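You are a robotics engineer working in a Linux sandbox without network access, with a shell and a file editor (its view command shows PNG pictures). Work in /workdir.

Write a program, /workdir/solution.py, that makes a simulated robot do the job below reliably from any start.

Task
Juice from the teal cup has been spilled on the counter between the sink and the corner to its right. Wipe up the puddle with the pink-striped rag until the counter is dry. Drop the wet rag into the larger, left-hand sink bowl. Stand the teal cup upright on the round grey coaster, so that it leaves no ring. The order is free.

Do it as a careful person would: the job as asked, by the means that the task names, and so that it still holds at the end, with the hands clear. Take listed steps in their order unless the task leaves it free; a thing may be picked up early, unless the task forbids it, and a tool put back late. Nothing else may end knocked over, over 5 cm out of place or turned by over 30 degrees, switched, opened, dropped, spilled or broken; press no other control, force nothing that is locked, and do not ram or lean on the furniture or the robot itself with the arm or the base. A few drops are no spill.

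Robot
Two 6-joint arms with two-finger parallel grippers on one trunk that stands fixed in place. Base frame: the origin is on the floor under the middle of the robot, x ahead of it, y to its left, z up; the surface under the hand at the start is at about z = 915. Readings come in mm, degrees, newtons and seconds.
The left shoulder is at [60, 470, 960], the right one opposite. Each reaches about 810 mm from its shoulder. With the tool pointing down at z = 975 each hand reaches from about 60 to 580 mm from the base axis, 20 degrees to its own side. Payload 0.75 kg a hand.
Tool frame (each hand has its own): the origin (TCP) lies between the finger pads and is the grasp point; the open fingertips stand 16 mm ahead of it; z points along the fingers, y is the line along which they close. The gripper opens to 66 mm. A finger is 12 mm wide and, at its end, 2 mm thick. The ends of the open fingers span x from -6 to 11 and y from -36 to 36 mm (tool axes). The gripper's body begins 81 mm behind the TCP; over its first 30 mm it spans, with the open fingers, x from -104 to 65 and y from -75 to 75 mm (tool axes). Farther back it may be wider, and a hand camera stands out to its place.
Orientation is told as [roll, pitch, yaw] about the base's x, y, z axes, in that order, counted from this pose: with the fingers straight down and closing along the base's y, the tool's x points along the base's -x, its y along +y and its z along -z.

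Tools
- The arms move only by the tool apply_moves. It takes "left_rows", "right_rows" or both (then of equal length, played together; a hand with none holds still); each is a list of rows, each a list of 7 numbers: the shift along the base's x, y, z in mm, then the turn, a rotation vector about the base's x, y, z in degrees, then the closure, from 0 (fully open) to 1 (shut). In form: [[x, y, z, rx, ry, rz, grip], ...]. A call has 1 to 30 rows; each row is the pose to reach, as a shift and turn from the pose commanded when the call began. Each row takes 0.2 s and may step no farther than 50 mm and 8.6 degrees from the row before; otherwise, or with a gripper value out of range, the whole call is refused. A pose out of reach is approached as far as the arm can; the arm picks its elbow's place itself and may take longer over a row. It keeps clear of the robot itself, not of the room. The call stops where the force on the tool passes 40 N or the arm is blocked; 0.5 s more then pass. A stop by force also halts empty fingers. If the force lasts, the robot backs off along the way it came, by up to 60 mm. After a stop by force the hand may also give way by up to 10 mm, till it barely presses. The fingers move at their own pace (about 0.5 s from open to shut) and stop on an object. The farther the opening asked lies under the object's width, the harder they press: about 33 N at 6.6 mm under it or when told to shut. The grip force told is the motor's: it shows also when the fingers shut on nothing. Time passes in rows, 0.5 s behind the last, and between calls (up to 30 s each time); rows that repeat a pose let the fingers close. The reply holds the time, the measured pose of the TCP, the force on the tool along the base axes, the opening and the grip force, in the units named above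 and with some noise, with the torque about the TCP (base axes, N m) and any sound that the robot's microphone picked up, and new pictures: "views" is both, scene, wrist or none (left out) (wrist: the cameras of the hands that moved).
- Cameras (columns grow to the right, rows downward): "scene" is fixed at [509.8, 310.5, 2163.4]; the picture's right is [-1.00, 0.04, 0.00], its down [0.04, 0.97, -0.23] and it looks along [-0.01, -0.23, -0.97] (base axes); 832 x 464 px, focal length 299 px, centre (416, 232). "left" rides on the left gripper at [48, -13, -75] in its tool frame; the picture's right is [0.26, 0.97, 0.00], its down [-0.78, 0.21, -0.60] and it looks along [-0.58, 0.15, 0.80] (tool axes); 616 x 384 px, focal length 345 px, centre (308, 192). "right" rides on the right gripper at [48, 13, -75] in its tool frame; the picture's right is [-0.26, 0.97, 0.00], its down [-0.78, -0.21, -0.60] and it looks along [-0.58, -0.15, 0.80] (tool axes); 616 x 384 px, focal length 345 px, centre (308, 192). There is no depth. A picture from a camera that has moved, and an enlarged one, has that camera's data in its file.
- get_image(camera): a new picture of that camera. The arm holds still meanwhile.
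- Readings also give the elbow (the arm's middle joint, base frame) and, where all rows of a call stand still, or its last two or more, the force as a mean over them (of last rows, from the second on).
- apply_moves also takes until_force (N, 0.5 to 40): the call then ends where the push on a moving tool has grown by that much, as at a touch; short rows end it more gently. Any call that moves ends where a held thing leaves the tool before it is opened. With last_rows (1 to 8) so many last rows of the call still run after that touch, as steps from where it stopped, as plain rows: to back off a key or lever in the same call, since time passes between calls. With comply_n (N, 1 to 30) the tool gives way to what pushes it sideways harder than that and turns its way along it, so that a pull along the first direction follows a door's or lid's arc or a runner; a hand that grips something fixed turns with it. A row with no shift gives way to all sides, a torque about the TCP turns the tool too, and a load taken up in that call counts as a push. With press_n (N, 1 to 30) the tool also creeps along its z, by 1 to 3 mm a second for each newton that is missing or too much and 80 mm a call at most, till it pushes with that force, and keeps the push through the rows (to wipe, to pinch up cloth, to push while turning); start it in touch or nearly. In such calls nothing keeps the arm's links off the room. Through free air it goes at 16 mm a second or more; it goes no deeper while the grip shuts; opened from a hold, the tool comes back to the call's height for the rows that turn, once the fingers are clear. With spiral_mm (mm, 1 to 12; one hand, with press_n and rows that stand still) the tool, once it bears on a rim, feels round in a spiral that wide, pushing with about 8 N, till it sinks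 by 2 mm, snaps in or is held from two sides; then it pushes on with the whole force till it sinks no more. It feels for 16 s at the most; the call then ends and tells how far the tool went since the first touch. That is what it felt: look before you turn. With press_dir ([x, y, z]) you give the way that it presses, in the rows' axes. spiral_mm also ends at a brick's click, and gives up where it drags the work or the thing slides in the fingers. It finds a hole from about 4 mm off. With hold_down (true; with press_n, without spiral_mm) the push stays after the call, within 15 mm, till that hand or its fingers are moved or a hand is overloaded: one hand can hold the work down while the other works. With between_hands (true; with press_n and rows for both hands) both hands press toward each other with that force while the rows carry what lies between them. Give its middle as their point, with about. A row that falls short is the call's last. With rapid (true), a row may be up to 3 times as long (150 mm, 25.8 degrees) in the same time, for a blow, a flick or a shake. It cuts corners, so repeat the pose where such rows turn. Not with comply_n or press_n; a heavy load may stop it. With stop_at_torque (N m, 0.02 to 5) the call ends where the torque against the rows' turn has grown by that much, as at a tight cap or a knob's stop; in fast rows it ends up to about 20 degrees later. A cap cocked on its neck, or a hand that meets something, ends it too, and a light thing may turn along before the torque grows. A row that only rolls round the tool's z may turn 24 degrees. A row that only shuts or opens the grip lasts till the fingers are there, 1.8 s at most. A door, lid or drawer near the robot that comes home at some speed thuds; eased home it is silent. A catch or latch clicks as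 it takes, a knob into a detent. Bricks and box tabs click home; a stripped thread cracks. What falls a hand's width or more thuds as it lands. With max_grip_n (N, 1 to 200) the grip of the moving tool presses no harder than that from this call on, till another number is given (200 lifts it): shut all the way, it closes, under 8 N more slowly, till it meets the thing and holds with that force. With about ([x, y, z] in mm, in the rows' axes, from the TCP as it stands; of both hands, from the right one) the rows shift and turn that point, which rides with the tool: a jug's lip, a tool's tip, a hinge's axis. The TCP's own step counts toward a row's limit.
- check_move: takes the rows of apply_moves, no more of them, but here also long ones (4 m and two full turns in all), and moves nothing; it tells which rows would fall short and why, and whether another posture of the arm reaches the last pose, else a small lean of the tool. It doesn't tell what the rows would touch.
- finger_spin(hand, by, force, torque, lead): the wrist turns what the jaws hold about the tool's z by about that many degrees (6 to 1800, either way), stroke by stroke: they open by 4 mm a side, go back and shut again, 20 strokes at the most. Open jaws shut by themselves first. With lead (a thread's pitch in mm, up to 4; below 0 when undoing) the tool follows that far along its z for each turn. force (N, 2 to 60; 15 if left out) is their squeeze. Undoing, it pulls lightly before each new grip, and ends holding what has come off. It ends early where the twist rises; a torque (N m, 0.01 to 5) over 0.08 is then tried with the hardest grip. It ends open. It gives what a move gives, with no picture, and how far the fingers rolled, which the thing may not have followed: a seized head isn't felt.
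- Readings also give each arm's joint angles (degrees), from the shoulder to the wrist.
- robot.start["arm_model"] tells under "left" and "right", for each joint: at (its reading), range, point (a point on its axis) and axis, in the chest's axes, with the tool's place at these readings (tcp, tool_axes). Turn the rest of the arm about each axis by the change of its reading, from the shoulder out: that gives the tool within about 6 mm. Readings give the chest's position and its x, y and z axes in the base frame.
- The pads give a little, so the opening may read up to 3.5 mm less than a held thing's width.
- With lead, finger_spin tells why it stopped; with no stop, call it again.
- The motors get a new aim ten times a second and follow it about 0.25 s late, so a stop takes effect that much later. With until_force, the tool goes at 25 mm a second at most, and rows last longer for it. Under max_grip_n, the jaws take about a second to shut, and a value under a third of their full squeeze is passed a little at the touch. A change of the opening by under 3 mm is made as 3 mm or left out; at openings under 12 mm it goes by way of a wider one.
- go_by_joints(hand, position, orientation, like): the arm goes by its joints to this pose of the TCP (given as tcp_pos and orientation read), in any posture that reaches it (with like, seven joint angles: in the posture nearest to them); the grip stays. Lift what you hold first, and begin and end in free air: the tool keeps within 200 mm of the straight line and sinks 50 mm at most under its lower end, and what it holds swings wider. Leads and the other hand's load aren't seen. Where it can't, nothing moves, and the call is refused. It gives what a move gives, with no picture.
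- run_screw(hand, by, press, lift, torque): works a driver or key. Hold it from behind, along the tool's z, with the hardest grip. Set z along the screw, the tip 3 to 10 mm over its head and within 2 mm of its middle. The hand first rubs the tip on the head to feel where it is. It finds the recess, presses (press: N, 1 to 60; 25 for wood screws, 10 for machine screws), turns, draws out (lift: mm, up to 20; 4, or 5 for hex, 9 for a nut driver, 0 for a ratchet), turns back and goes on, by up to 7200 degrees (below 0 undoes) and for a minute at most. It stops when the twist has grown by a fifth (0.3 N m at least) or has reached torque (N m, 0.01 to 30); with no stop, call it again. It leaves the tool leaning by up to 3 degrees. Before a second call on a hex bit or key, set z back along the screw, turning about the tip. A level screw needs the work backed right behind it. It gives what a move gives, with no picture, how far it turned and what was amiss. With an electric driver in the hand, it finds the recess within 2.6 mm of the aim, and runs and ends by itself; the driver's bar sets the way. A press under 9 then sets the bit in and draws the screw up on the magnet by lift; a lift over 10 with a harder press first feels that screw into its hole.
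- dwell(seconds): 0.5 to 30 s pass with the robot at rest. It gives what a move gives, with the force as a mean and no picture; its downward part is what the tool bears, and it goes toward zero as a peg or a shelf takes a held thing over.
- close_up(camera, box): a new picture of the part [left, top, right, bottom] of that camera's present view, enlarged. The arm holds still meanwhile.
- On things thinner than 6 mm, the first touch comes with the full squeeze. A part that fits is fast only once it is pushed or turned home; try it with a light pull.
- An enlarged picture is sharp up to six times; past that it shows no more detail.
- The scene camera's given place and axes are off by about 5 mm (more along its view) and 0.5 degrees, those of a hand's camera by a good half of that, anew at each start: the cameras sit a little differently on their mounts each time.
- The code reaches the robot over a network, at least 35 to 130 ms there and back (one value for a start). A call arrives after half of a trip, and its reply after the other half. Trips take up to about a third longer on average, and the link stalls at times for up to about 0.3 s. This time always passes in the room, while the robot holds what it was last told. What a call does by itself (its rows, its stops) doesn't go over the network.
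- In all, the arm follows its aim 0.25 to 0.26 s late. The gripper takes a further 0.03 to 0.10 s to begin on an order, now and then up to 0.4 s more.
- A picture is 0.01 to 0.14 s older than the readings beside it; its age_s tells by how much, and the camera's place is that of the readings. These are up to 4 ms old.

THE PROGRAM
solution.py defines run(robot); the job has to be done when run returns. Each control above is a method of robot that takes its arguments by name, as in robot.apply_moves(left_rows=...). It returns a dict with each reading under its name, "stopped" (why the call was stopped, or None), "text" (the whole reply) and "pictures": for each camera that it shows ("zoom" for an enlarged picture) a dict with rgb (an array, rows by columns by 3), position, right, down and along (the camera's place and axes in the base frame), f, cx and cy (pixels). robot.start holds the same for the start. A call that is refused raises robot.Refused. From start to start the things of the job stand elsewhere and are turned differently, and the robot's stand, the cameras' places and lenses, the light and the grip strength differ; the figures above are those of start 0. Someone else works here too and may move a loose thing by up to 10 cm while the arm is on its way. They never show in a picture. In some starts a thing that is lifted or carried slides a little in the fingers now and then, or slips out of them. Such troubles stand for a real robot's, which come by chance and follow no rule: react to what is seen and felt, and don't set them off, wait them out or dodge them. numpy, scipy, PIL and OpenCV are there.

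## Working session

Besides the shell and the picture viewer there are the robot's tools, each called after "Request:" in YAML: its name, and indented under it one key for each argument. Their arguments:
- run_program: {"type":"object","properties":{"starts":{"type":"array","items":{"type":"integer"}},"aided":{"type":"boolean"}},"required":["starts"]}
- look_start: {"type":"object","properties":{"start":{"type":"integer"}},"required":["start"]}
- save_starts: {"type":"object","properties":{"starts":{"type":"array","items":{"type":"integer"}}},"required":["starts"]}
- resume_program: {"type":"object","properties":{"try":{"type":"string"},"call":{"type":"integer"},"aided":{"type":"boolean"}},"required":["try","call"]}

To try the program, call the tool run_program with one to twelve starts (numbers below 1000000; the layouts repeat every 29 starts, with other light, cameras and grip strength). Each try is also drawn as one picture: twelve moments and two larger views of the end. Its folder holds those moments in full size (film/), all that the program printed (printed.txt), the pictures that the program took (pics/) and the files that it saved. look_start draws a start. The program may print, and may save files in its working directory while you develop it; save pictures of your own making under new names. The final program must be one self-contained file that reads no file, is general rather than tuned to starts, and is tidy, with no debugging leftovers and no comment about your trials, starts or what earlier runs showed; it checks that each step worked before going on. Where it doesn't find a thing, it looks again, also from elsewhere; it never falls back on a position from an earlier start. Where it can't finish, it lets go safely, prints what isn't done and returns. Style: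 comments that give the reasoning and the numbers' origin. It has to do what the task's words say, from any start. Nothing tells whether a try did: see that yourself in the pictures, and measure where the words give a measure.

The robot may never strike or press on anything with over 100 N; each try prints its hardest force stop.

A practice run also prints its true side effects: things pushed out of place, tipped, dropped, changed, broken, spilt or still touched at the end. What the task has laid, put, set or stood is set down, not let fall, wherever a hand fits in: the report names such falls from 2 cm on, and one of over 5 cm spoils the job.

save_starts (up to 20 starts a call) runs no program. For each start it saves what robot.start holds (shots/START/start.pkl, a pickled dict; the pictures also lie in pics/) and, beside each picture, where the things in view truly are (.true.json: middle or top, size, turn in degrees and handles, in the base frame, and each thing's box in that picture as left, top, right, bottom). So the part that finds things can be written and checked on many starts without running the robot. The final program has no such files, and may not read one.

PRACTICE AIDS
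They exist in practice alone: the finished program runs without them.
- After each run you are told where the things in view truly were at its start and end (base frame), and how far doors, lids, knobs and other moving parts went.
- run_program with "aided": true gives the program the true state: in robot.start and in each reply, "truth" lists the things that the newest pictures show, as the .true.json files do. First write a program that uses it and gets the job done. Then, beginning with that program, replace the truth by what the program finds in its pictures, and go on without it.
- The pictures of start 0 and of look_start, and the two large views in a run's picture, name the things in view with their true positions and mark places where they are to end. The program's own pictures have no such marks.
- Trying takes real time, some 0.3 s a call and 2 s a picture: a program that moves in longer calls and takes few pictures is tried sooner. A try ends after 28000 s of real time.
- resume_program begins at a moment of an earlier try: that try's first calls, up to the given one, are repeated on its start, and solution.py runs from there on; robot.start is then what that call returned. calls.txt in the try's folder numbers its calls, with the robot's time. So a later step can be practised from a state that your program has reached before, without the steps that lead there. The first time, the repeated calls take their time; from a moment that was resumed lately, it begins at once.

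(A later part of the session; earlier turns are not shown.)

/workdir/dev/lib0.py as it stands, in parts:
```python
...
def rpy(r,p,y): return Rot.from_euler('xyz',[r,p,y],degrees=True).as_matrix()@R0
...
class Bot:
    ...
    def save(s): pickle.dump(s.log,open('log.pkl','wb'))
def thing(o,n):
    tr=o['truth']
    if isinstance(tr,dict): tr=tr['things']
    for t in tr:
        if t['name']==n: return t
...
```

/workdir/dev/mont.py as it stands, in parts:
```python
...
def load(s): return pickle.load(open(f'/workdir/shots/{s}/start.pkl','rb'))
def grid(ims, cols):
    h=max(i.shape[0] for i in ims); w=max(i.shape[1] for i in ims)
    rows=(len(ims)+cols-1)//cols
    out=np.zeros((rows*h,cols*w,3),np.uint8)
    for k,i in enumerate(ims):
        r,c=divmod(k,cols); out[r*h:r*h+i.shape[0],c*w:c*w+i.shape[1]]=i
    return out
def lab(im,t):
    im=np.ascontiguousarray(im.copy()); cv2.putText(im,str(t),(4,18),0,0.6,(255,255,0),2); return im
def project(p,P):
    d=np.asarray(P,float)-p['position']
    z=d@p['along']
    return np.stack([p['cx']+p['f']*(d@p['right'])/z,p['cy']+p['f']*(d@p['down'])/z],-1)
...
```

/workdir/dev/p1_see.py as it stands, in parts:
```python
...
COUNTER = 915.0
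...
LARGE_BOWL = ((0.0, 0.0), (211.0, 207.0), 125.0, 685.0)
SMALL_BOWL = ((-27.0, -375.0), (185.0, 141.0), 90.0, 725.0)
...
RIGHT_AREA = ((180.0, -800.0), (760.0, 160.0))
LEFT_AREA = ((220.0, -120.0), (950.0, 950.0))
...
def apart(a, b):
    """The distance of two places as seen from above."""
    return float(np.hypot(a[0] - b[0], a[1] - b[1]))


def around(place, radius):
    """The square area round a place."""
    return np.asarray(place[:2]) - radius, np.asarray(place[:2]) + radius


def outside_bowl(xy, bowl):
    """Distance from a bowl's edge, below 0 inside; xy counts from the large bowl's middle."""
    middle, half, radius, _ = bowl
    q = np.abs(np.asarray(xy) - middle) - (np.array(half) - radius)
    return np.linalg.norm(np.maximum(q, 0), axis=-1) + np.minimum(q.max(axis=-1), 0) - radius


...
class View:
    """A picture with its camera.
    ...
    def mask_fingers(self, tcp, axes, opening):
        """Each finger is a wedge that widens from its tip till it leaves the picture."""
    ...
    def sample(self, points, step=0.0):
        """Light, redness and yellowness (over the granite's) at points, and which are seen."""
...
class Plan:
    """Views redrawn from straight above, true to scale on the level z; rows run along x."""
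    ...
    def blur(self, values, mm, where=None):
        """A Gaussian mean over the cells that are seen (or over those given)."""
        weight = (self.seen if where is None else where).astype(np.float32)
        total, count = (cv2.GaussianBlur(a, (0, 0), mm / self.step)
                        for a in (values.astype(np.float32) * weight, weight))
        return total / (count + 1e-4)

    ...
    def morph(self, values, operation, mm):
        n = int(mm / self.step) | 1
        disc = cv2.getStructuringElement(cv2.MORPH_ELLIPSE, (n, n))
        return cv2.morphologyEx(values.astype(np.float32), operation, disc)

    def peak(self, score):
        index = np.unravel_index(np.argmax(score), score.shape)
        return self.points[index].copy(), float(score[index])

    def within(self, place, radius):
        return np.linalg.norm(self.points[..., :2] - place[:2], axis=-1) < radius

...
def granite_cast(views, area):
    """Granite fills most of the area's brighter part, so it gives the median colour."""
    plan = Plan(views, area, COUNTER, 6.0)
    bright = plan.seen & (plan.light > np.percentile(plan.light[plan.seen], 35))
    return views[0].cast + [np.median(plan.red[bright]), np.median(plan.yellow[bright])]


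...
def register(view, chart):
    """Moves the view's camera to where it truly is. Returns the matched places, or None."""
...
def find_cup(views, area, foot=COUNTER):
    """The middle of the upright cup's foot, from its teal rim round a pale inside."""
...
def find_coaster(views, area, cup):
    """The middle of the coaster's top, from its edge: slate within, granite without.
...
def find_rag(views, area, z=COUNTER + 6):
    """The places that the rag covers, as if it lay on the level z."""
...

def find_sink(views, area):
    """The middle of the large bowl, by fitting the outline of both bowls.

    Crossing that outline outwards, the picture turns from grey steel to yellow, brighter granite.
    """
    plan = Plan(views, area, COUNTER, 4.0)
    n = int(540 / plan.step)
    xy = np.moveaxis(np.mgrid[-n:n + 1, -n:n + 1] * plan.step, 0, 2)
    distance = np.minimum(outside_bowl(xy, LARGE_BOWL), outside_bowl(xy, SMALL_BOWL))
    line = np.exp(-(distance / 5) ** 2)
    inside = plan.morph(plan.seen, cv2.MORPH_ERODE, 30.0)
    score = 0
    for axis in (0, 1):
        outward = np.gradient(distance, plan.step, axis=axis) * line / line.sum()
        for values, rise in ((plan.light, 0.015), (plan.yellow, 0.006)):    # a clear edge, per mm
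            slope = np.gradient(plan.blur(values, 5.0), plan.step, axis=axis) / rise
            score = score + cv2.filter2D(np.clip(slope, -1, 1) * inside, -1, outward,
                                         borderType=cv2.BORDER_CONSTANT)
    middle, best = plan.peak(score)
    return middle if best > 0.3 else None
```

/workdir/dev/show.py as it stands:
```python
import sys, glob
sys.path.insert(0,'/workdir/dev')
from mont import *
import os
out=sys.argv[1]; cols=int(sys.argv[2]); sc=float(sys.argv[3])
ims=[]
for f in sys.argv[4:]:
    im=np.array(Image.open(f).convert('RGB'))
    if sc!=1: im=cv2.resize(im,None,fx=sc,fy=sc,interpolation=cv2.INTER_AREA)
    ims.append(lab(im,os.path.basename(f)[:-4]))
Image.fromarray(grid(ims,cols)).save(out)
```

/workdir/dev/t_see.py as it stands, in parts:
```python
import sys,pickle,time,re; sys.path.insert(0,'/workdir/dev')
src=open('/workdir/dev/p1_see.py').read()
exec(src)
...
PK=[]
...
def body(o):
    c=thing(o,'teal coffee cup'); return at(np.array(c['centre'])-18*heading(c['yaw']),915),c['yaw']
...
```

```bash
cd /workdir && for r in 005_start1 006_start1 007_start1; do echo "== $r"; sed -n '/^def run/,$p' runs/$r/solution.py; cut -c1-210 runs/$r/printed.txt | grep -v '^zoom' | head -40; done
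```

```text
== 005_start1
def run(robot):
    b=Bot(robot)
    try:
        st=robot.start
        c=thing(st,'teal coffee cup'); a=np.radians(c['yaw']); hd=np.array([np.cos(a),np.sin(a),0])
        cup=np.array(c['centre'])-18*hd; rag=np.array(thing(st,'pink rag')['centre']); co=np.array(thing(st,'slate coaster')['centre'])
        b.go('left',[300,400,1130],tool(-60))
        side=np.array([0,1.,0]); side*= -np.sign(side@hd)
        g=cup+35*side
        b.go('right',[g[0],g[1],1050],tool(0),grip=.3,views='wrist')
        b.go('right',[g[0],g[1],986],tool(0),step=15,views='wrist')
        still(b,'right',4,1,views='wrist')
        rel(b,'right',[[0,0,8],[0,0,16],[0,0,24]],views='wrist')
        g=co+35*side
        b.go('right',[g[0],g[1],1008],tool(0),step=20,views='wrist')
        print(thing(b.last,'teal coffee cup'))
        b.go('right',[g[0],g[1],998],tool(0),step=5)
        o=still(b,'right',10,press_n=3,views='wrist'); print(o['text'])
        print(thing(b.last,'teal coffee cup'))
        still(b,'right',3,.5,views='wrist')
        rel(b,'right',[[0,0,20],[0,0,40],[0,0,70]],views='wrist')
        print(thing(b.last,'teal coffee cup'))
        p=rag+[16,31,0]; R=tool(45,10,45)
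        b.go('right',[p[0],p[1],1050],R,grip=0)
        b.go('right',[p[0],p[1],945],R,step=20,views='wrist')
        still(b,'right',10,press_n=4,views='wrist')
        still(b,'right',6,1,press_n=4,views='wrist')
        b.go('right',[p[0]-30,p[1]-30,1120],R,step=25,views='wrist')
        print(thing(b.last,'pink rag'))
        b.go('left',[330,170,1060],tool(-90,50,-90),views='both')
        pu=rag+[82,-215,0]
        b.zoom(box(pu,130))
        R=tool(20,10,20)
        b.go('right',[pu[0],pu[1],1100],R,views='wrist')
        b.go('right',[pu[0],pu[1],955],R,step=20,views='wrist')
        b.call('get_image',camera='left')
        still(b,'right',10,press_n=4,views='wrist')
        print(thing(b.last,'pink rag'))
        b.go('right',[pu[0],pu[1],1100],R,step=25)
        b.go('right',[pu[0]-150,pu[1]+120,1130],R)
        b.zoom(box(pu,130))
        b.call('get_image',camera='left')
    finally:
        b.save()
1 t 2.4 real 4.5 left tgt [ 300  400 1130] at [304.3, 399.8, 1131.1] [-0.9, -0.1, -59.4] F [11.2, -2.3, 6.8] open 65.9 0.1 stop None
2 t 4.4 real 4.2 right tgt [ 488.7 -403.6 1050. ] at [484.0, -403.5, 1050.7] [0.3, 0.4, 0.0] F [-15.2, -2.1, -7.1] open 46.0 0.1 stop None
3 t 6.0 real 3.5 right tgt [ 488.7 -403.6  986. ] at [492.1, -403.6, 989.9] [0.3, -0.5, 0.0] F [1.4, 0.8, 5.8] open 46.0 0.1 stop None
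4 t 7.5 real 4.3 right tgt None at [491.9, -403.7, 988.8] [0.4, -0.5, 0.0] F [1.6, 0.4, 6.0] open 5.7 29.1 stop None
5 t 8.7 real 4.0 right tgt None at [489.7, -403.9, 1002.0] [0.2, 0.6, 0.0] F [-12.7, -2.1, -8.1] open 5.7 29.4 stop None
6 t 11.3 real 7.8 right tgt [ 419. -587. 1008.] at [423.5, -584.2, 1004.9] [0.8, 0.9, -0.1] F [16.7, -4.2, 1.9] open 5.7 28.9 stop None
{'name': 'teal coffee cup', 'centre': [403.0, -624.0, 974.0], 'size': [110.0, 74.0, 85.0], 'yaw': -166.0, 'tilt': 2, 'foot_top_z': [929.0, 1019.0], 'handles': [[356.0, -636.0, 978.0]]}
7 t 12.3 real 3.0 right tgt [ 419. -587.  998.] at [418.7, -588.2, 998.6] [0.4, 0.0, -0.2] F [15.9, -4.1, 0.2] open 5.7 28.8 stop None
8 t 14.9 real 7.2 right tgt None at [418.2, -588.2, 994.8] [0.1, -0.9, -0.2] F [9.7, -2.4, 5.5] open 5.7 28.9 stop None
t: 14.9
left_tcp_pos: [303.5, 399.2, 1131.3]
left_orientation: [-0.9, 0.0, -59.6]
left_force: [11.7, -1.7, 6.4]
left_mean force: [11.47, -1.96, 6.63]
left_torque: [-0.2, -0.26, 0.0]
left_opening: 65.9
left_grip_force: 0.1
left_joint angles: [15.7, -18.1, 0.0, 95.2, 0.7, 103.6, -43.9]
left_elbow: [24.8, 479.9, 1263.9]
right_tcp_pos: [418.2, -588.2, 994.8]
right_orientation: [0.1, -0.9, -0.2]
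right_force: [9.7, -2.4, 5.5]
right_mean force: [12.98, -3.3, 4.05]
right_torque: [0.35, 0.49, -0.05]
right_opening: 5.7
right_grip_force: 28.9
right_joint angles: [-18.4, 4.0, 0.0, 97.6, 0.4, 77.6, -18.4]
right_elbow: [135.9, -495.0, 1255.1]
right joints allow a turn about the tool's z of: [190.0, -150.0]
chest position: [-0.1, 0.2, 960.0]
chest axes: [[1.0, 0.0, 0.0001], [0.0, 1.0, -0.0001], [-0.0001, 0.0001, 1.0]]
{'name': 'teal coffee cup', 'centre': [399.0, -628.0, 964.0], 'size': [110.0, 74.0, 85.0], 'yaw': -166.0, 'tilt': 0, 'foot_top_z': [921.0, 1007.0], 'handles': [[352.0, -640.0, 966.0]]}
9 t 17.1 real 5.4 right tgt None at [418.3, -588.0, 994.9] [0.2, -0.9, -0.2] F [-1.4, -0.3, -3.0] open 32.7 0.1 stop None
10 t 18.3 real 3.1 right tgt None at [418.4, -591.8, 1054.2] [0.3, -0.4, 0.2] F [0.0, 0.9, -7.6] open 32.7 0.1 stop None
{'name': 'teal coffee cup', 'centre': [399.0, -628.0, 964.0], 'size': [110.0, 74.0, 85.0], 'yaw': -166.0, 'tilt': 0, 'foot_top_z': [921.0, 1006.0], 'handles': [[352.0, -640.0, 966.0]]}
11 t 22.2 real 8.2 right tgt [ 455.  -60. 1050.] at [451.7, -62.7, 1061.0] [-1.0, -11.1, 44.1] F [-12.1, -12.7, -6.2] open 65.7 0.0 stop None
12 t 24.0 real 7.0 right tgt [455. -60. 945.] at [455.8, -63.6, 936.3] [-0.1, -9.4, 45.0] F [15.0, 15.4, 8.0] open 65.5 0.0 stop None
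13 t 26.6 real 17.7 right tgt None at [456.3, -62.9, 936.5] [0.0, -9.9, 45.0] F [13.8, 14.0, 10.5] open 65.5 0.0 stop None
14 t 30.1 real 31.9 right tgt None at [458.6, -60.3, 936.3] [0.1, -10.9, 45.0] F [-5.7, -4.2, 6.5] open 8.2 21.4 stop None
15 t 32.4 real 21.1 right tgt [ 425.  -90. 1120.] at [427.3, -91.8, 1111.3] [0.1, -9.3, 45.0] F [-8.1, -9.4, -5.2] open 7.6 19.8 stop None
== 006_start1
def run(robot):
    b=Bot(robot)
    b.scene={k:(np.array(v) if isinstance(v,list) else v) for k,v in {"position": [481.2,-3.9,2235.9]}.items()}
    try:
        b.scene=b.call('get_image',camera='scene')['pictures']['scene']
        pu=np.array([521.,-306,915]); R=tool(20,10,20)
        b.zoom(box(pu,70))
        b.go('right',[pu[0],pu[1],1090],R)
        b.go('right',[pu[0],pu[1],958],R,step=25)
        still(b,'right',5,press_n=4)
        rel(b,'right',path([[0,-50,0],[0,50,0],[25,50,0],[25,-50,0],[-25,-50,0],[-25,50,0]],20),press_n=4,press_dir=[0,0,-1],views='wrist')
        print(thing(b.last,'pink rag'))
        b.call('get_image',camera='left')
        p=b.pose('right')[0]
        b.go('right',[p[0],p[1],1100],R,step=35)
        b.go('right',[350,-100,1130],tool(60,10,60))
        print(thing(b.last,'pink rag'))
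        b.zoom(box(pu,70))
        b.zoom(box(pu,130))
        b.call('get_image',camera='left')
    finally:
        b.save()
3 t 47.2 real 14.6 right tgt [ 521. -306. 1090.] at [510.5, -308.6, 1096.4] [0.4, -10.5, 19.9] F [-16.3, -6.3, -9.9] open 7.4 19.8 stop None
4 t 49.0 real 15.7 right tgt [ 521. -306.  958.] at [521.8, -305.8, 966.5] [0.4, -11.1, 19.8] F [2.0, 1.0, 6.0] open 7.4 20.0 stop None
5 t 50.6 real 15.4 right tgt None at [523.8, -305.2, 957.4] [0.4, -11.3, 19.8] F [2.1, 1.3, 7.9] open 7.4 20.0 stop None
6 t 55.8 real 50.8 right tgt None at [501.8, -263.4, 945.6] [-0.1, -12.0, 19.4] F [-12.6, -9.0, 5.9] open 7.6 19.7 stop None
{'name': 'pink rag', 'centre': [500.0, -263.0, 928.0], 'corners': [[561.0, -293.0, 932.0], [553.0, -209.0, 918.0], [414.0, -255.0, 919.0], [442.0, -283.0, 918.0]], 'top_z': 960.0, 'own_corners': [[553.0, -209.0
8 t 57.4 real 10.5 right tgt [ 501.8 -263.4 1100. ] at [500.2, -257.3, 1088.5] [0.4, -8.9, 20.2] F [-17.6, -6.9, -10.6] open 7.4 19.7 stop None
9 t 59.5 real 11.8 right tgt [ 350 -100 1130] at [352.4, -104.1, 1134.1] [0.2, -9.6, 58.9] F [-11.2, -15.0, -14.0] open 7.4 19.8 stop None
{'name': 'pink rag', 'centre': [354.0, -105.0, 1076.0], 'corners': [[415.0, -60.0, 1059.0], [350.0, -55.0, 1076.0], [296.0, -103.0, 1000.0], [385.0, -145.0, 1026.0]], 'top_z': 1139.0, 'own_corners': [[350.0, -6
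== 007_start1
def run(robot):
    b=Bot(robot)
    try:
        b.scene=b.call('get_image',camera='scene')['pictures']['scene']
        H=np.array([400.,-60,1110])
        b.go('right',H,tool(90,25,90))
        print(thing(b.last,'pink rag'))
        RL=tool(-90,70,-90); G=H+[0,0,-55]
        b.go('left',G-130*RL[:,2],RL,grip=0,views='wrist')
        b.call('close_up',camera='left',box=[150,30,466,300])
        b.zoom(box(H,150,1080))
        b.go('left',G-60*RL[:,2],RL,step=20,views='wrist')
        b.go('left',G+5*RL[:,2],RL,step=15,views='wrist')
        b.zoom(box(H,150,1080))
        still(b,'left',3,1,views='wrist')
        still(b,'right',3,0,views='wrist')
        b.go('right',H+[0,-80,50],tool(90,25,90),step=25,views='wrist')
        print(thing(b.last,'pink rag'))
        b.go('left',[430,100,1130],tool(-60,30,-60),views='wrist')
        print(thing(b.last,'pink rag'))
        b.go('left',[500,570,1110],tool(0),views='both')
        print(thing(b.last,'pink rag'))
        b.go('left',[540,580,960],tool(0),views='wrist')
        print(thing(b.last,'pink rag'))
        still(b,'left',6,0,views='wrist')
        b.go('left',[420,560,1110],tool(0),views='both')
        print(thing(b.last,'pink rag'))
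    finally:
        b.save()
2 t 61.4 real 10.7 right tgt [ 400.  -60. 1110.] at [400.0, -56.2, 1105.8] [0.8, -24.7, 89.6] F [-14.4, -14.7, -9.3] open 7.4 20.0 stop None
{'name': 'pink rag', 'centre': [406.0, -50.0, 1046.0], 'corners': [[460.0, -76.0, 998.0], [429.0, 25.0, 1041.0], [373.0, -7.0, 1054.0], [402.0, -90.0, 1071.0]], 'top_z': 1112.0, 'own_corners': [[381.0, -14.0, 1
3 t 62.8 real 7.5 left tgt [ 400.    62.2 1099.5] at [397.1, 65.3, 1091.9] [-1.6, -69.4, -88.6] F [-10.9, 8.1, -2.2] open 65.9 0.0 stop None
6 t 64.3 real 6.4 left tgt [ 400.    -3.6 1075.5] at [401.5, -4.2, 1075.3] [0.3, -70.4, -90.6] F [-11.3, 10.6, -0.8] open 65.9 0.0 stop None
7 t 65.9 real 9.1 left tgt [ 400.   -64.7 1053.3] at [401.0, -65.0, 1054.1] [-0.2, -70.1, -89.7] F [-11.1, 13.0, -1.6] open 65.9 0.0 stop None
9 t 68.0 real 21.4 left tgt None at [398.2, -66.9, 1052.8] [-0.1, -69.7, -90.0] F [-14.4, 13.8, 0.3] open 8.4 23.7 stop None
10 t 69.5 real 17.4 right tgt None at [402.0, -55.5, 1107.8] [0.2, -25.4, 90.3] F [-16.6, -16.3, -12.8] open 65.9 0.0 stop None
11 t 70.9 real 13.1 right tgt [ 400. -140. 1160.] at [403.7, -134.5, 1147.9] [1.1, -24.3, 89.9] F [16.7, 13.6, 10.2] open 65.9 0.1 stop None
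{'name': 'pink rag', 'centre': [407.0, -56.0, 1047.0], 'corners': [[416.0, 20.0, 1040.0], [416.0, 20.0, 1040.0], [375.0, -83.0, 963.0], [416.0, -113.0, 987.0]], 'top_z': 1117.0, 'own_corners': [[400.0, -24.0, 1
12 t 73.1 real 18.9 left tgt [ 430  100 1130] at [433.5, 92.8, 1115.4] [0.2, -28.8, -60.8] F [-2.3, 1.0, -8.8] open 8.2 23.8 stop None
{'name': 'pink rag', 'centre': [428.0, 111.0, 1105.0], 'corners': [[455.0, 73.0, 1134.0], [409.0, 172.0, 1155.0], [386.0, 125.0, 1022.0], [441.0, 67.0, 1101.0]], 'top_z': 1197.0, 'own_corners': [[400.0, 146.0, 
13 t 76.5 real 37.3 left tgt [ 500  570 1110] at [498.1, 572.0, 1128.9] [0.4, -1.6, -0.7] F [-20.2, -3.6, -14.4] open 8.0 23.2 stop None
{'name': 'pink rag', 'centre': [484.0, 575.0, 1120.0], 'corners': [[537.0, 583.0, 1154.0], [429.0, 608.0, 1092.0], [421.0, 556.0, 1054.0], [525.0, 556.0, 1127.0]], 'top_z': 1201.0, 'own_corners': [[446.0, 564.0
14 t 78.1 real 17.0 left tgt [540 580 960] at [538.7, 583.9, 965.6] [0.3, -0.2, 0.3] F [3.1, 1.0, 5.6] open 8.0 23.4 stop None
{'name': 'pink rag', 'centre': [524.0, 585.0, 957.0], 'corners': [[567.0, 568.0, 963.0], [578.0, 597.0, 989.0], [466.0, 612.0, 929.0], [463.0, 556.0, 893.0]], 'top_z': 1037.0, 'own_corners': [[488.0, 572.0, 990
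15 t 80.2 real 12.1 left tgt None at [538.5, 583.8, 963.2] [0.2, -0.1, 0.8] F [-3.4, -1.0, 1.8] open 65.9 0.1 stop None
16 t 82.0 real 3.9 left tgt [ 420  560 1110] at [429.8, 561.7, 1096.6] [-0.1, 1.3, 0.4] F [10.1, 1.7, -0.2] open 65.9 0.1 stop None
{'name': 'pink rag', 'centre': [524.0, 583.0, 698.0], 'corners': [[576.0, 599.0, 690.0], [492.0, 639.0, 688.0], [446.0, 603.0, 682.0], [524.0, 517.0, 692.0]], 'top_z': 746.0, 'own_corners': [[521.0, 518.0, 703.
```

View /workdir/runs/007_start1/film.png

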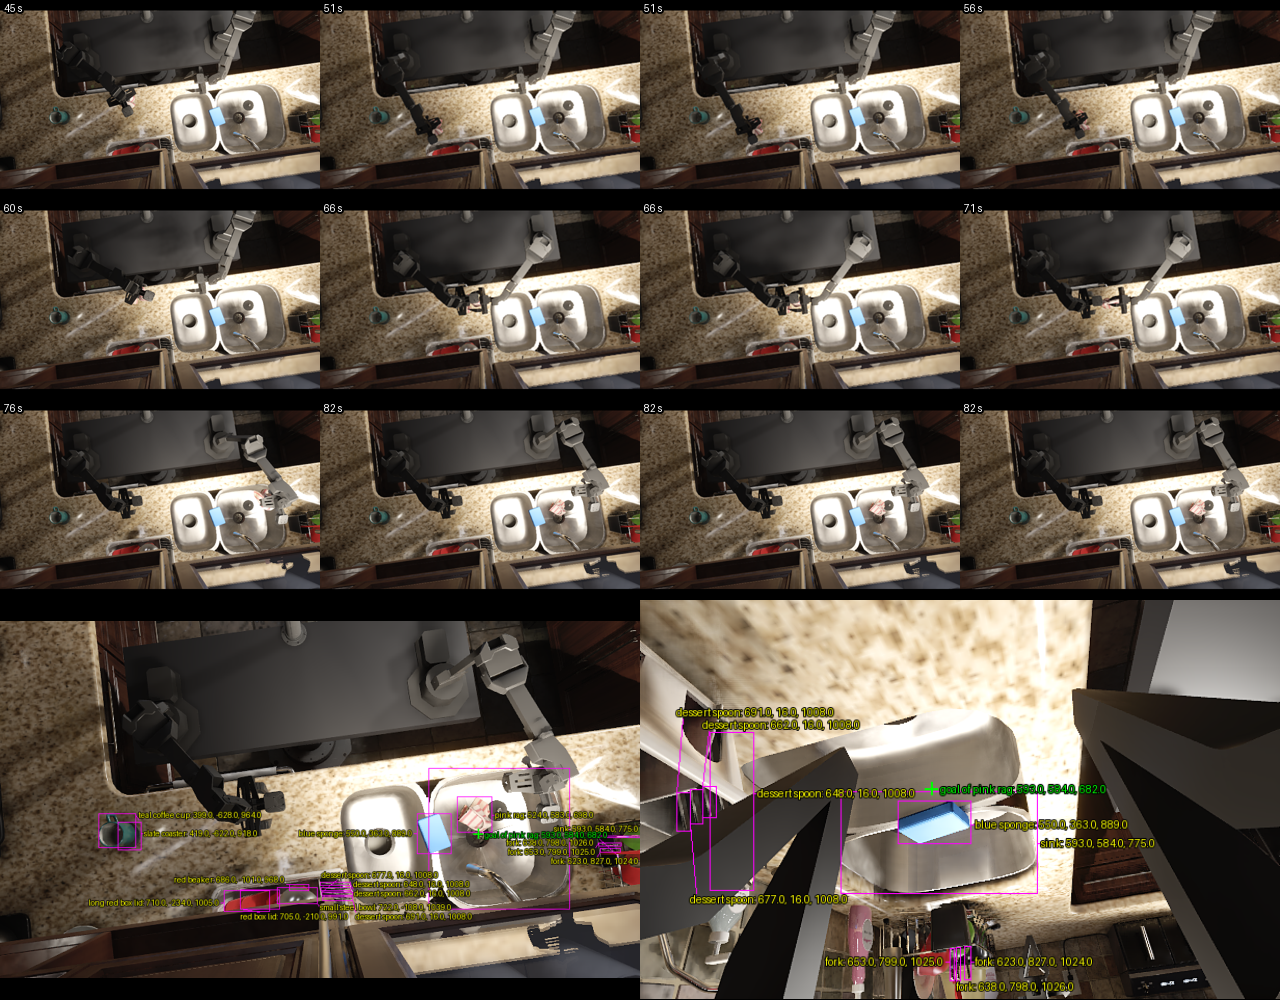

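```bash
cd /workdir && cat > dev/t_hand.py <<'EOF'
from t_see import *
from mont import grid,lab
from PIL import Image
ims=[]
for s in [0,2,3,5,7,9,10,13,21,23,24,26]:
    L=pickle.load(open(f'/workdir/runs/008_start{s}/log.pkl','rb')); o=L[3][2]
    Z=[L[k][2]['pictures']['zoom'] for k in range(4,10)]
    cast=granite_cast([View(z,(0,0)) for z in Z[:2]],RIGHT_AREA); V=[View(z,cast) for z in Z]
    cupT,yaw=body(o); coT=np.array(thing(o,'slate coaster')['centre'])
    cup=find_cup([V[3]],around(cupT,60)); co=find_coaster([V[4]],around(coT,70),cup)
    chart=Plan(V[:2],RIGHT_AREA,COUNTER,1.5)
    out=[]
    for k in range(10,14):
        r=L[k][2]; t=time.process_time()
        v=View(r['pictures']['right'],(0,0)); tcp=np.array(r['right_tcp_pos']); ax=rpy(*r['right_orientation'])
        v.mask_fingers(tcp,ax,r['right_opening'])
        p0,a0=v.position.copy(),v.axes.copy()
        pl=register(v,chart)
        if s in (0,9): 
            im=r['pictures']['right']['rgb'].copy(); im[v.free==0]//=2; im[v.free==0,1]+=60
            if pl is not None:
                for u in v.project(pl): cv2.circle(im,(int(u[0]),int(u[1])),2,(0,0,255),-1)
            ims.append(im)
        if pl is None: out.append('FAIL'); continue
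        v.cast=np.median(v.sample(pl[None],6.0)[0][0,:,1:],axis=0)
        R=v.axes.T@a0; tt=v.position+R@(tcp-p0)
        txt=f'n{len(pl)} d{tt-tcp} r{Rotation.from_matrix(R).as_rotvec(degrees=True)}'
        PK.clear()
        if k in(10,11):
            try: cT=body(r)[0]
            except Exception: cT=cupT
            c=find_cup([v],around(cup,130))
            txt+=f' cup {None if c is None else (c-cup-(cT-cupT))[:2]} {PK[-1][0]} mv{apart(cT,cupT):.0f}'
        if k==12:
            c=find_coaster([v],around(co,60),None); txt+=f' co {None if c is None else (c-co)[:2]} {PK[-1][0]}'
        if k==13:
            c=find_rag([v],RIGHT_AREA); txt+=f' rag {None if c is None else len(c)*4}'
        out.append(txt+' %.1fs'%(time.process_time()-t))
    print(s,'\n   '.join(out))
Image.fromarray(grid(ims,2)).save('/workdir/dev/a.png')
EOF
cd dev && python t_hand.py
```

```text
0 n36 d[-13.6   5.2 -11.3] r[0.4 3.5 2.2] cup [-1. -1.] 0.68 mv0 0.2s
   n25 d[-13.5   4.6  -5.1] r[-0.5  1.8  1.8] cup [-2.5  0.7] 0.4 mv64 0.1s
   n154 d[-6.3  2.1 -2.1] r[-0.1  1.8  2.5] co [ 0.  -1.5] 1.28 0.2s
   n51 d[-7.1 -2.8 -3.5] r[-1.8  0.7  1.7] rag 15188 0.2s
2 n82 d[  9.6  19.5 -12.3] r[0.8 0.8 3.7] cup [-2.  1.] 0.7 mv0 0.1s
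   n27 d[ 9.6 18.7 -9.6] r[1.  1.1 3.6] cup [-2.  2.] 0.52 mv0 0.1s
   n112 d[  9.7  15.8 -10.6] r[0.3 1.2 3.5] co [-0.5 -1. ] 1.36 0.2s
   n69 d[  6.   15.3 -10.8] r[-1.2  0.2  3.3] rag 13068 0.1s
3 n156 d[-11.9   3.1  -3.4] r[1.  1.4 2.6] cup [-1.  1.] 0.65 mv0 0.2s
   n47 d[-10.9   2.   -2.7] r[0.9 1.6 2.3] cup [ 2.5 10.5] 0.51 mv20 0.1s
   n218 d[-10.4   0.3  -2.9] r[0.7 1.5 2.5] co [-0.5 -1. ] 1.2 0.2s
   n57 d[-10.8  -0.1  -1.4] r[-0.6  1.4  2.1] rag 13132 0.2s
5 n133 d[ 4.8  2.7 -1.4] r[-0.6 -1.6  1.1] cup [-0.5  2. ] 0.56 mv0 0.2s
   n62 d[5.9 0.5 0.1] r[-0.3 -1.5  1. ] cup [-1.   2.5] 0.51 mv0 0.1s
   n133 d[ 7.6  1.4 -2.8] r[-1.  -1.5  1.1] co [ 0.  -0.5] 1.34 0.2s
   n54 d[ 5.1  4.6 -0.5] r[ 1.  -1.4  0.9] rag 11864 0.2s
7 n61 d[ 0.6  4.7 -2.4] r[ 3.8 -1.5  2.1] cup [0.5 1.5] 0.7 mv0 0.2s
   n22 d[ 1.4  2.4 -0.3] r[ 3.6 -0.9  1.3] cup [-29.5  24.5] 0.51 mv48 0.1s
   n121 d[ 4.1  3.  -3.2] r[ 4.5 -0.9  1.4] co [-1.5 -1. ] 1.06 0.2s
   n42 d[-3.1 -1.7 -3.9] r[3.5 1.7 1.7] rag 13136 0.2s
9 n136 d[-14.5   5.5  -3.8] r[-1.6  0.6 -1.1] cup [-1.5  0.5] 0.63 mv0 0.2s
   n65 d[-13.4   5.8  -3.1] r[-1.8  0.6 -1.1] cup [-2.   1.5] 0.53 mv0 0.1s
   n198 d[-11.1   4.8  -3.3] r[-1.7 -0.3 -1. ] co [-1.  -0.5] 1.26 0.2s
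   n47 d[-12.7   9.2  -2.7] r[-0.9 -1.2 -1.4] rag 12132 0.2s
10 n102 d[5.7 3.6 3.3] r[2.7 0.5 1. ] cup [-0.5  0.5] 0.56 mv0 0.2s
   n32 d[8.1 3.  4.5] r[2.7 1.4 0.4] cup [0.  1.5] 0.49 mv0 0.1s
   n186 d[8.7 5.8 2.8] r[ 2.8 -0.2  0.7] co [ 0.5 -0.5] 1.02 0.2s
   n52 d[ 2.4 -2.   3.5] r[0.9 2.2 0.5] rag 13024 0.2s
13 n41 d[-7.7  4.9 -1.9] r[ 0.8 -3.  -3.7] cup [-2.   1.5] 0.7 mv0 0.2s
   FAIL
   n172 d[-5.8 10.4  1. ] r[ 2.3 -1.5 -4.2] co [-0.5 -0.5] 1.38 0.2s
   n49 d[-8.7 10.7  1.4] r[ 2.9  0.8 -3.4] rag 12084 0.1s
21 n111 d[ 0.9 15.6 -1.5] r[-2.2  0.9  0.7] cup [-1.   0.5] 0.69 mv0 0.2s
   n49 d[ 2.3 14.5 -1.6] r[-2.5  0.7  0.8] cup [ 5. 13.] 0.51 mv48 0.1s
   n247 d[ 1.3 18.3 -1.4] r[-1.5  2.   0.8] co [ 0.  -2.5] 1.28 0.2s
   n60 d[ 1.5 13.3 -2.8] r[-2.9 -1.   0. ] rag 15604 0.1s
23 n55 d[21.1  7.7 -1.7] r[0.2 1.4 1.2] cup [1.5 0. ] 0.68 mv0 0.2s
   n17 d[19.2  2.5 -0.6] r[1.1 1.  1.7] cup [-1.  -1.5] 0.55 mv0 0.1s
   n222 d[23.6 11.  -2. ] r[1.1 0.6 1.1] co [ 1. -1.] 1.1 0.2s
   n67 d[19.2 -1.1 -2.1] r[-0.3  1.4  1.8] rag 13596 0.2s
24 n54 d[ 3.5 -9.9 -0.3] r[ 3.1 -0.8 -2.8] cup [-1.5  0.5] 0.7 mv0 0.2s
   n20 d[ 5.4 -9.   0.6] r[ 2.6 -0.3 -3.6] cup [-1.   3.5] 0.54 mv0 0.1s
   n67 d[ 4.6 -6.8  0.8] r[ 3.1 -0.3 -3.5] co [-0.5 -1. ] 1.35 0.2s
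   n66 d[  1.9 -13.5   3.5] r[ 3.   2.3 -2.9] rag 13852 0.2s
26 n127 d[-6.1 -8.2  1.2] r[-1.2  2.1 -2.6] cup [-0.5  1.5] 0.62 mv0 0.2s
   n52 d[-5.4 -9.4  1. ] r[-1.5  2.  -2.7] cup [-1.5  2.5] 0.54 mv0 0.1s
   n250 d[ -1.7 -13.6   0.4] r[-1.6  0.8 -2.5] co [-1.5 -1.5] 1.05 0.2s
   n59 d[  1.  -12.6   1.4] r[-1.7  0.7 -2.9] rag 13456 0.2s
```

View /workdir/dev/a.png

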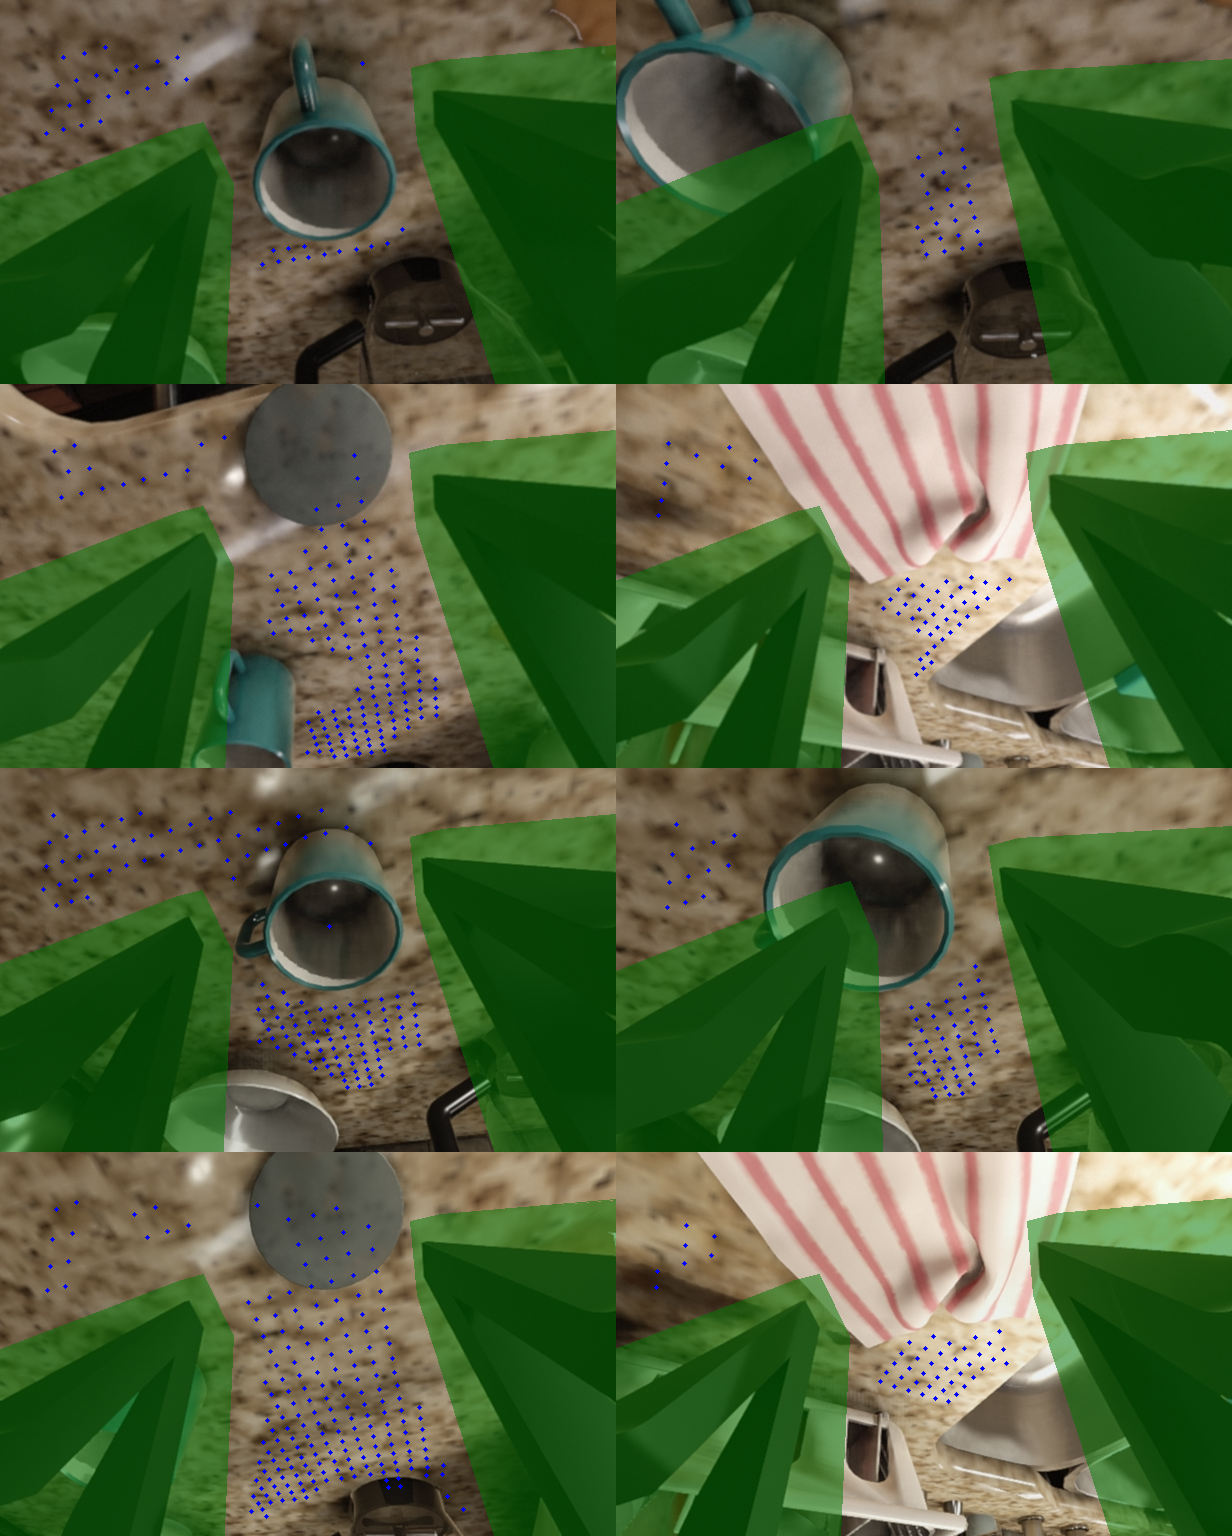

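```bash
cd /workdir/dev && cat > t_sink.py <<'EOF'
from t_see import *
from mont import grid,lab
from PIL import Image
ims=[]
def g(a,lo,hi): return np.repeat((np.clip((a-lo)/(hi-lo),0,1)*255).astype(np.uint8)[::-1,::-1,None],3,2)
for s in [0,7,13,23,24,26]:
    L=pickle.load(open(f'/workdir/runs/008_start{s}/log.pkl','rb')); o=L[3][2]
    Z=[L[k][2]['pictures']['zoom'] for k in range(4,10)]
    cast=granite_cast([View(z,(0,0)) for z in Z[:2]],RIGHT_AREA); V=[View(z,cast) for z in Z]
    P=Plan([V[2]],LEFT_AREA,COUNTER,3.0)
    uv=V[2].project(P.points).astype(np.float32)
    rgb=cv2.remap(Z[2]['rgb'],uv[...,0],uv[...,1],cv2.INTER_LINEAR)[::-1,::-1]
    sp=P.blur(np.abs(P.blur(P.light,3)-P.blur(P.light,9)),12)
    ims+=[lab(rgb,s),g(P.blur(P.yellow,4),-.3,.1),g(P.blur(P.warm,4),-.5,.1),g(sp,0,.08)]
Image.fromarray(grid(ims,4)).save('/workdir/dev/a.png')
EOF
python t_sink.py
```

```text
(no output)
```

View /workdir/dev/a.png

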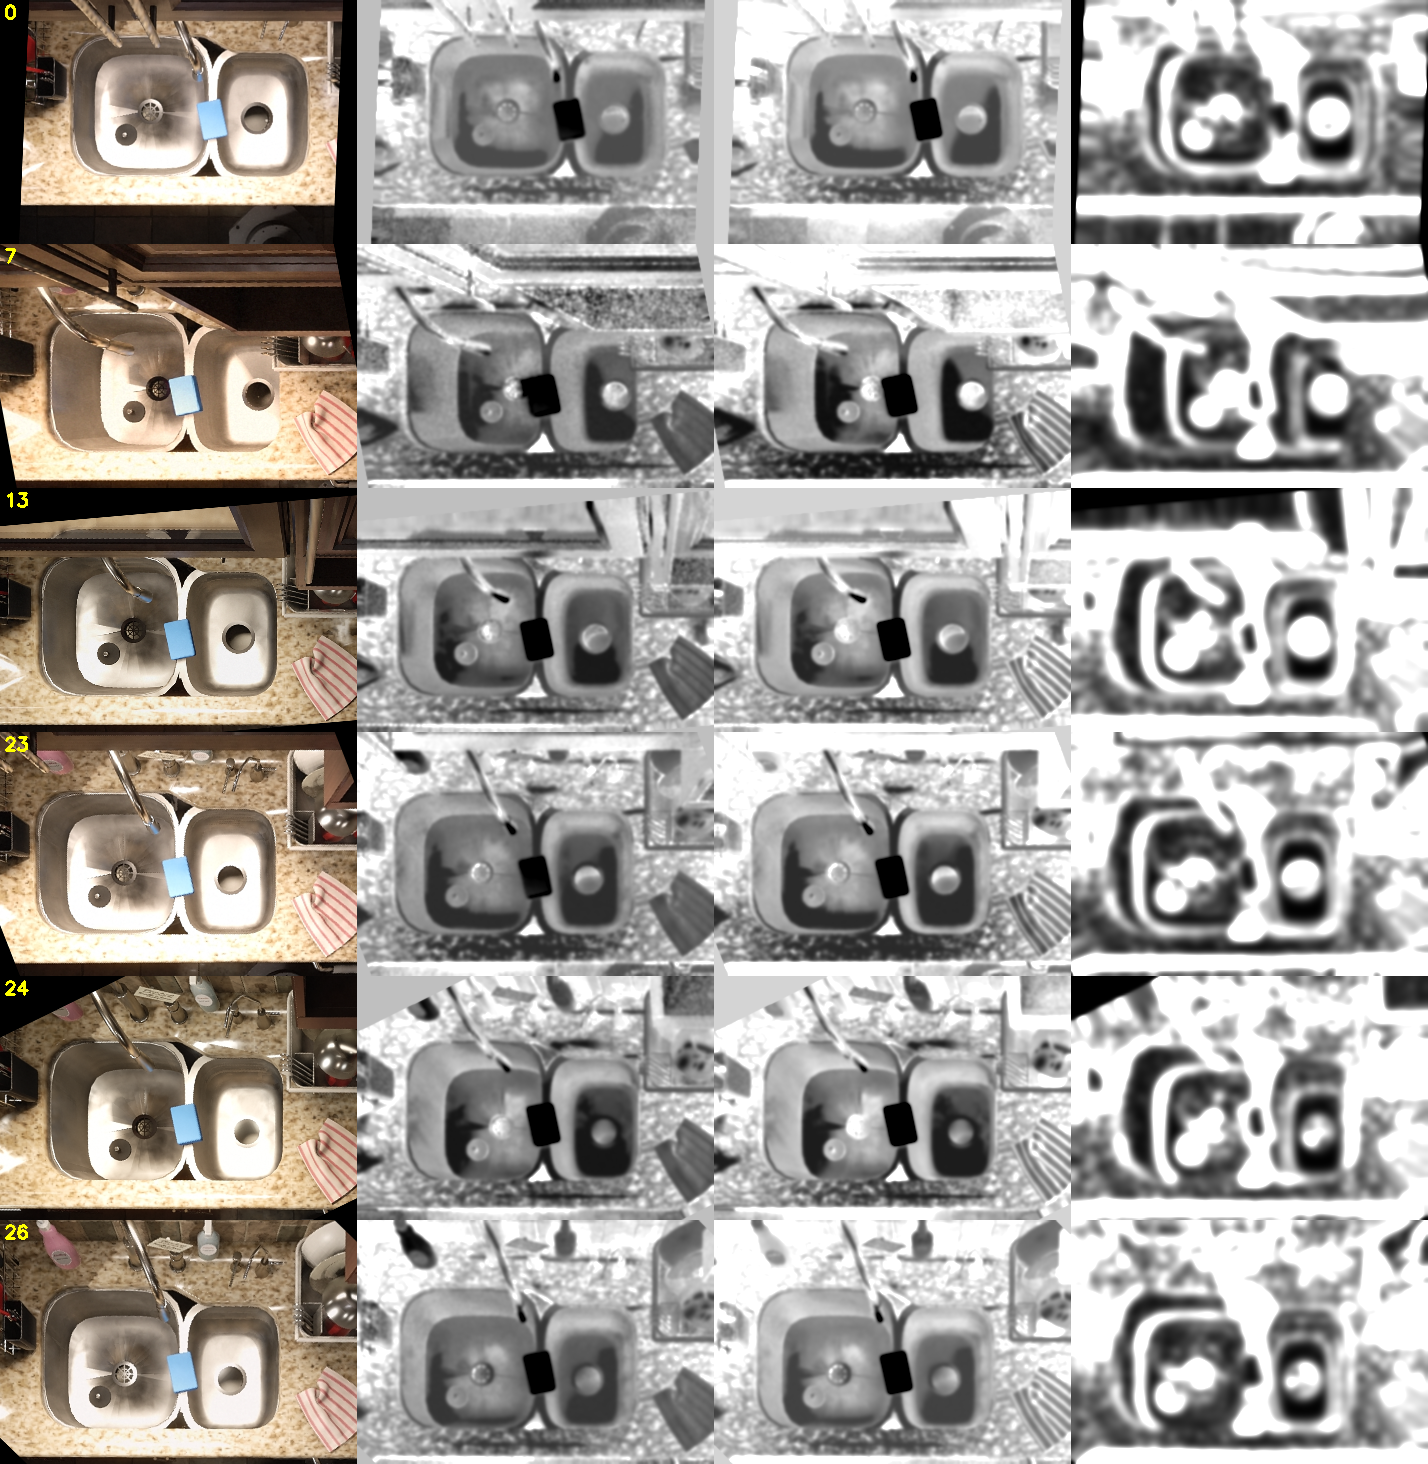

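```bash
cd /workdir/dev && cat > t_sink2.py <<'EOF'
from t_see import *
from mont import load
def scores(views,area):
    plan = Plan(views, area, COUNTER, 4.0)
    n = int(540 / plan.step)
    xy = np.moveaxis(np.mgrid[-n:n + 1, -n:n + 1] * plan.step, 0, 2)
    distance = np.minimum(outside_bowl(xy, LARGE_BOWL), outside_bowl(xy, SMALL_BOWL))
    line = np.exp(-(distance / 5) ** 2); line/=line.sum()
    inside = plan.morph(plan.seen, cv2.MORPH_ERODE, 30.0)
    def slope(v): 
        a,b=np.gradient(v,plan.step); return a+1j*b
    def corr(a,k): return sum(cv2.filter2D(f(a).astype(np.float32),-1,f(k),borderType=cv2.BORDER_CONSTANT) for f in(np.real,np.imag))
    nrm=slope(distance)
    g=slope(plan.blur(plan.light,4.0))*inside; g=g/np.hypot(abs(g),0.012)
    h=slope(plan.blur(plan.yellow,4.0))*inside; h=h/np.hypot(abs(h),0.005)
    return plan,dict(l2=corr(g*g,nrm*nrm*line),l1=corr(g,nrm*line),y1=corr(h,nrm*line),y2=corr(h*h,nrm*nrm*line))
R={}
def ev(name,plan,S,sk):
    S=dict(S); S['l2+l1']=S['l2']+S['l1']; S['l2+l1+y1']=S['l2']+S['l1']+S['y1']; S['2l2+l1+y1']=2*S['l2']+S['l1']+S['y1'];S['all']=S['l2']+S['l1']+S['y1']+S['y2']
    near=plan.within(sk,50)
    for k,s in S.items():
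        R.setdefault((name,k),[]).append((s[near].max(),s[~near].max(),*(plan.points[np.unravel_index(np.argmax(s*near),s.shape)]-sk)[:2]))
for s in [0,2,3,5,7,9,10,13,21,23,24,26]:
    L=pickle.load(open(f'/workdir/runs/008_start{s}/log.pkl','rb')); o=L[3][2]
    Z=[L[k][2]['pictures']['zoom'] for k in range(4,10)]
    ev('zoom',*scores([View(Z[2],(0,0))],LEFT_AREA),np.array(thing(o,'sink')['centre']))
import json
for s in range(40):
    st=load(s); tr=json.load(open([f for f in __import__('glob').glob(f'/workdir/shots/{s}/pics/*scene*.true.json')][0]))
    t=thing({'truth':tr},'sink')
    if t: ev('start',*scores([View(st['pictures']['scene'],(0,0))],LEFT_AREA),np.array(t['centre']))
np.set_printoptions(precision=2)
for k,v in R.items():
    v=np.array(v); print(k,'min true %.2f max false %.2f min ratio %.2f'%(v[:,0].min(),v[:,1].max(),(v[:,0]/v[:,1]).min()),'bad',(v[:,0]<v[:,1]).sum(),'off',v[:,2:].mean(0),v[:,2:].std(0))
EOF
python t_sink2.py
```

```text
('zoom', 'l2') min true 0.40 max false 0.40 min ratio 1.12 bad 0 off [ -5. -11.] [10.   14.62]
('zoom', 'l1') min true 0.33 max false 0.33 min ratio 1.53 bad 0 off [ -5. -10.] [ 9.87 14.88]
('zoom', 'y1') min true 0.13 max false 0.31 min ratio 0.52 bad 11 off [11.67 -9.  ] [21.5  27.43]
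('zoom', 'y2') min true 0.28 max false 0.24 min ratio 1.26 bad 0 off [ -2.67 -14.  ] [ 9.99 14.14]
('zoom', 'l2+l1') min true 0.68 max false 0.56 min ratio 1.68 bad 0 off [ -4.67 -10.33] [ 9.3 14. ]
('zoom', 'l2+l1+y1') min true 0.67 max false 0.58 min ratio 1.67 bad 0 off [-4.33 -8.  ] [10.37 13.11]
('zoom', '2l2+l1+y1') min true 1.04 max false 0.91 min ratio 1.61 bad 0 off [-4.   -9.67] [10.72 14.  ]
('zoom', 'all') min true 0.96 max false 0.74 min ratio 1.60 bad 0 off [ -3.67 -10.33] [10.18 14.19]
('start', 'l2') min true 0.33 max false 0.37 min ratio 1.08 bad 0 off [ -4.3 -12.8] [ 8.14 13.21]
('start', 'l1') min true 0.27 max false 0.35 min ratio 1.25 bad 0 off [-4.6 -9.5] [ 8.36 11.2 ]
('start', 'y1') min true 0.10 max false 0.32 min ratio 0.34 bad 40 off [17.3 -9.4] [21.68 22.07]
('start', 'y2') min true 0.19 max false 0.25 min ratio 0.90 bad 2 off [ -1.3 -15. ] [ 8.34 13.23]
('start', 'l2+l1') min true 0.61 max false 0.72 min ratio 1.16 bad 0 off [ -4.6 -10.6] [ 7.84 11.58]
('start', 'l2+l1+y1') min true 0.52 max false 0.65 min ratio 1.05 bad 0 off [ -3.8 -10. ] [ 9.11 12.51]
('start', '2l2+l1+y1') min true 0.90 max false 1.02 min ratio 1.05 bad 0 off [ -4.1 -11.3] [ 8.53 12.83]
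('start', 'all') min true 0.77 max false 0.83 min ratio 1.04 bad 0 off [ -3.3 -12.2] [ 8.78 12.6 ]
```

```bash
cd /workdir && python - <<'EOF'
import re
s=open('dev/p1_see.py').read()
i=s.index('def find_sink')
s=s[:i]+'''def find_sink(views, area):
    """The middle of the large bowl, by fitting the outline of both bowls to the picture's edges.

    Slopes are complex numbers here. Their product scores an edge from darker steel out to
    brighter granite; its square scores any edge along the outline, as where the steel glares.
    """
    plan = Plan(views, area, COUNTER, 4.0)
    n = int(540 / plan.step)
    xy = np.moveaxis(np.mgrid[-n:n + 1, -n:n + 1] * plan.step, 0, 2)
    distance = np.minimum(outside_bowl(xy, LARGE_BOWL), outside_bowl(xy, SMALL_BOWL))
    line = np.exp(-(distance / 5) ** 2)
    outward, edge = (np.dstack(np.gradient(values, plan.step)) @ [1, 1j]
                     for values in (distance, plan.blur(plan.light, 4.0)))
    edge *= plan.morph(plan.seen, cv2.MORPH_ERODE, 30.0) / np.hypot(np.abs(edge), 0.012)
    score = sum(cv2.filter2D(part(edge ** power), -1, part(outward ** power) * line / line.sum(),
                             borderType=cv2.BORDER_CONSTANT)
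                for power in (1, 2) for part in (np.real, np.imag))
    middle, best = plan.peak(score)
    # The true place gives 0.7 to 1.2, the counter's other edges less than 0.6.
    return middle if best > 0.6 else None
'''
open('dev/p1_see.py','w').write(s)
EOF
cd dev && python t_see.py | grep -v '^  ' | sed 's/.*sink/sink/' | tr '\n' ' '; cd .. && python dev/show.py dev/a.png 2 1 runs/005_start1/pics/022_zoom.png runs/005_start1/pics/030_zoom.png runs/006_start1/pics/035_zoom.png runs/006_start1/pics/045_zoom.png
```

```text
sink [-11.   2.] 0.6s sink [-3. 10.] 0.5s sink [-19. -18.] 0.5s sink [  1. -22.] 0.5s sink [ -3. -30.] 0.5s sink [-19. -18.] 0.5s sink [  5. -22.] 0.5s sink [-7. -6.] 0.5s sink [-7. 14.] 0.5s sink [13.  2.] 0.5s sink [  5. -26.] 0.5s sink [-11. -10.] 0.5s 
```

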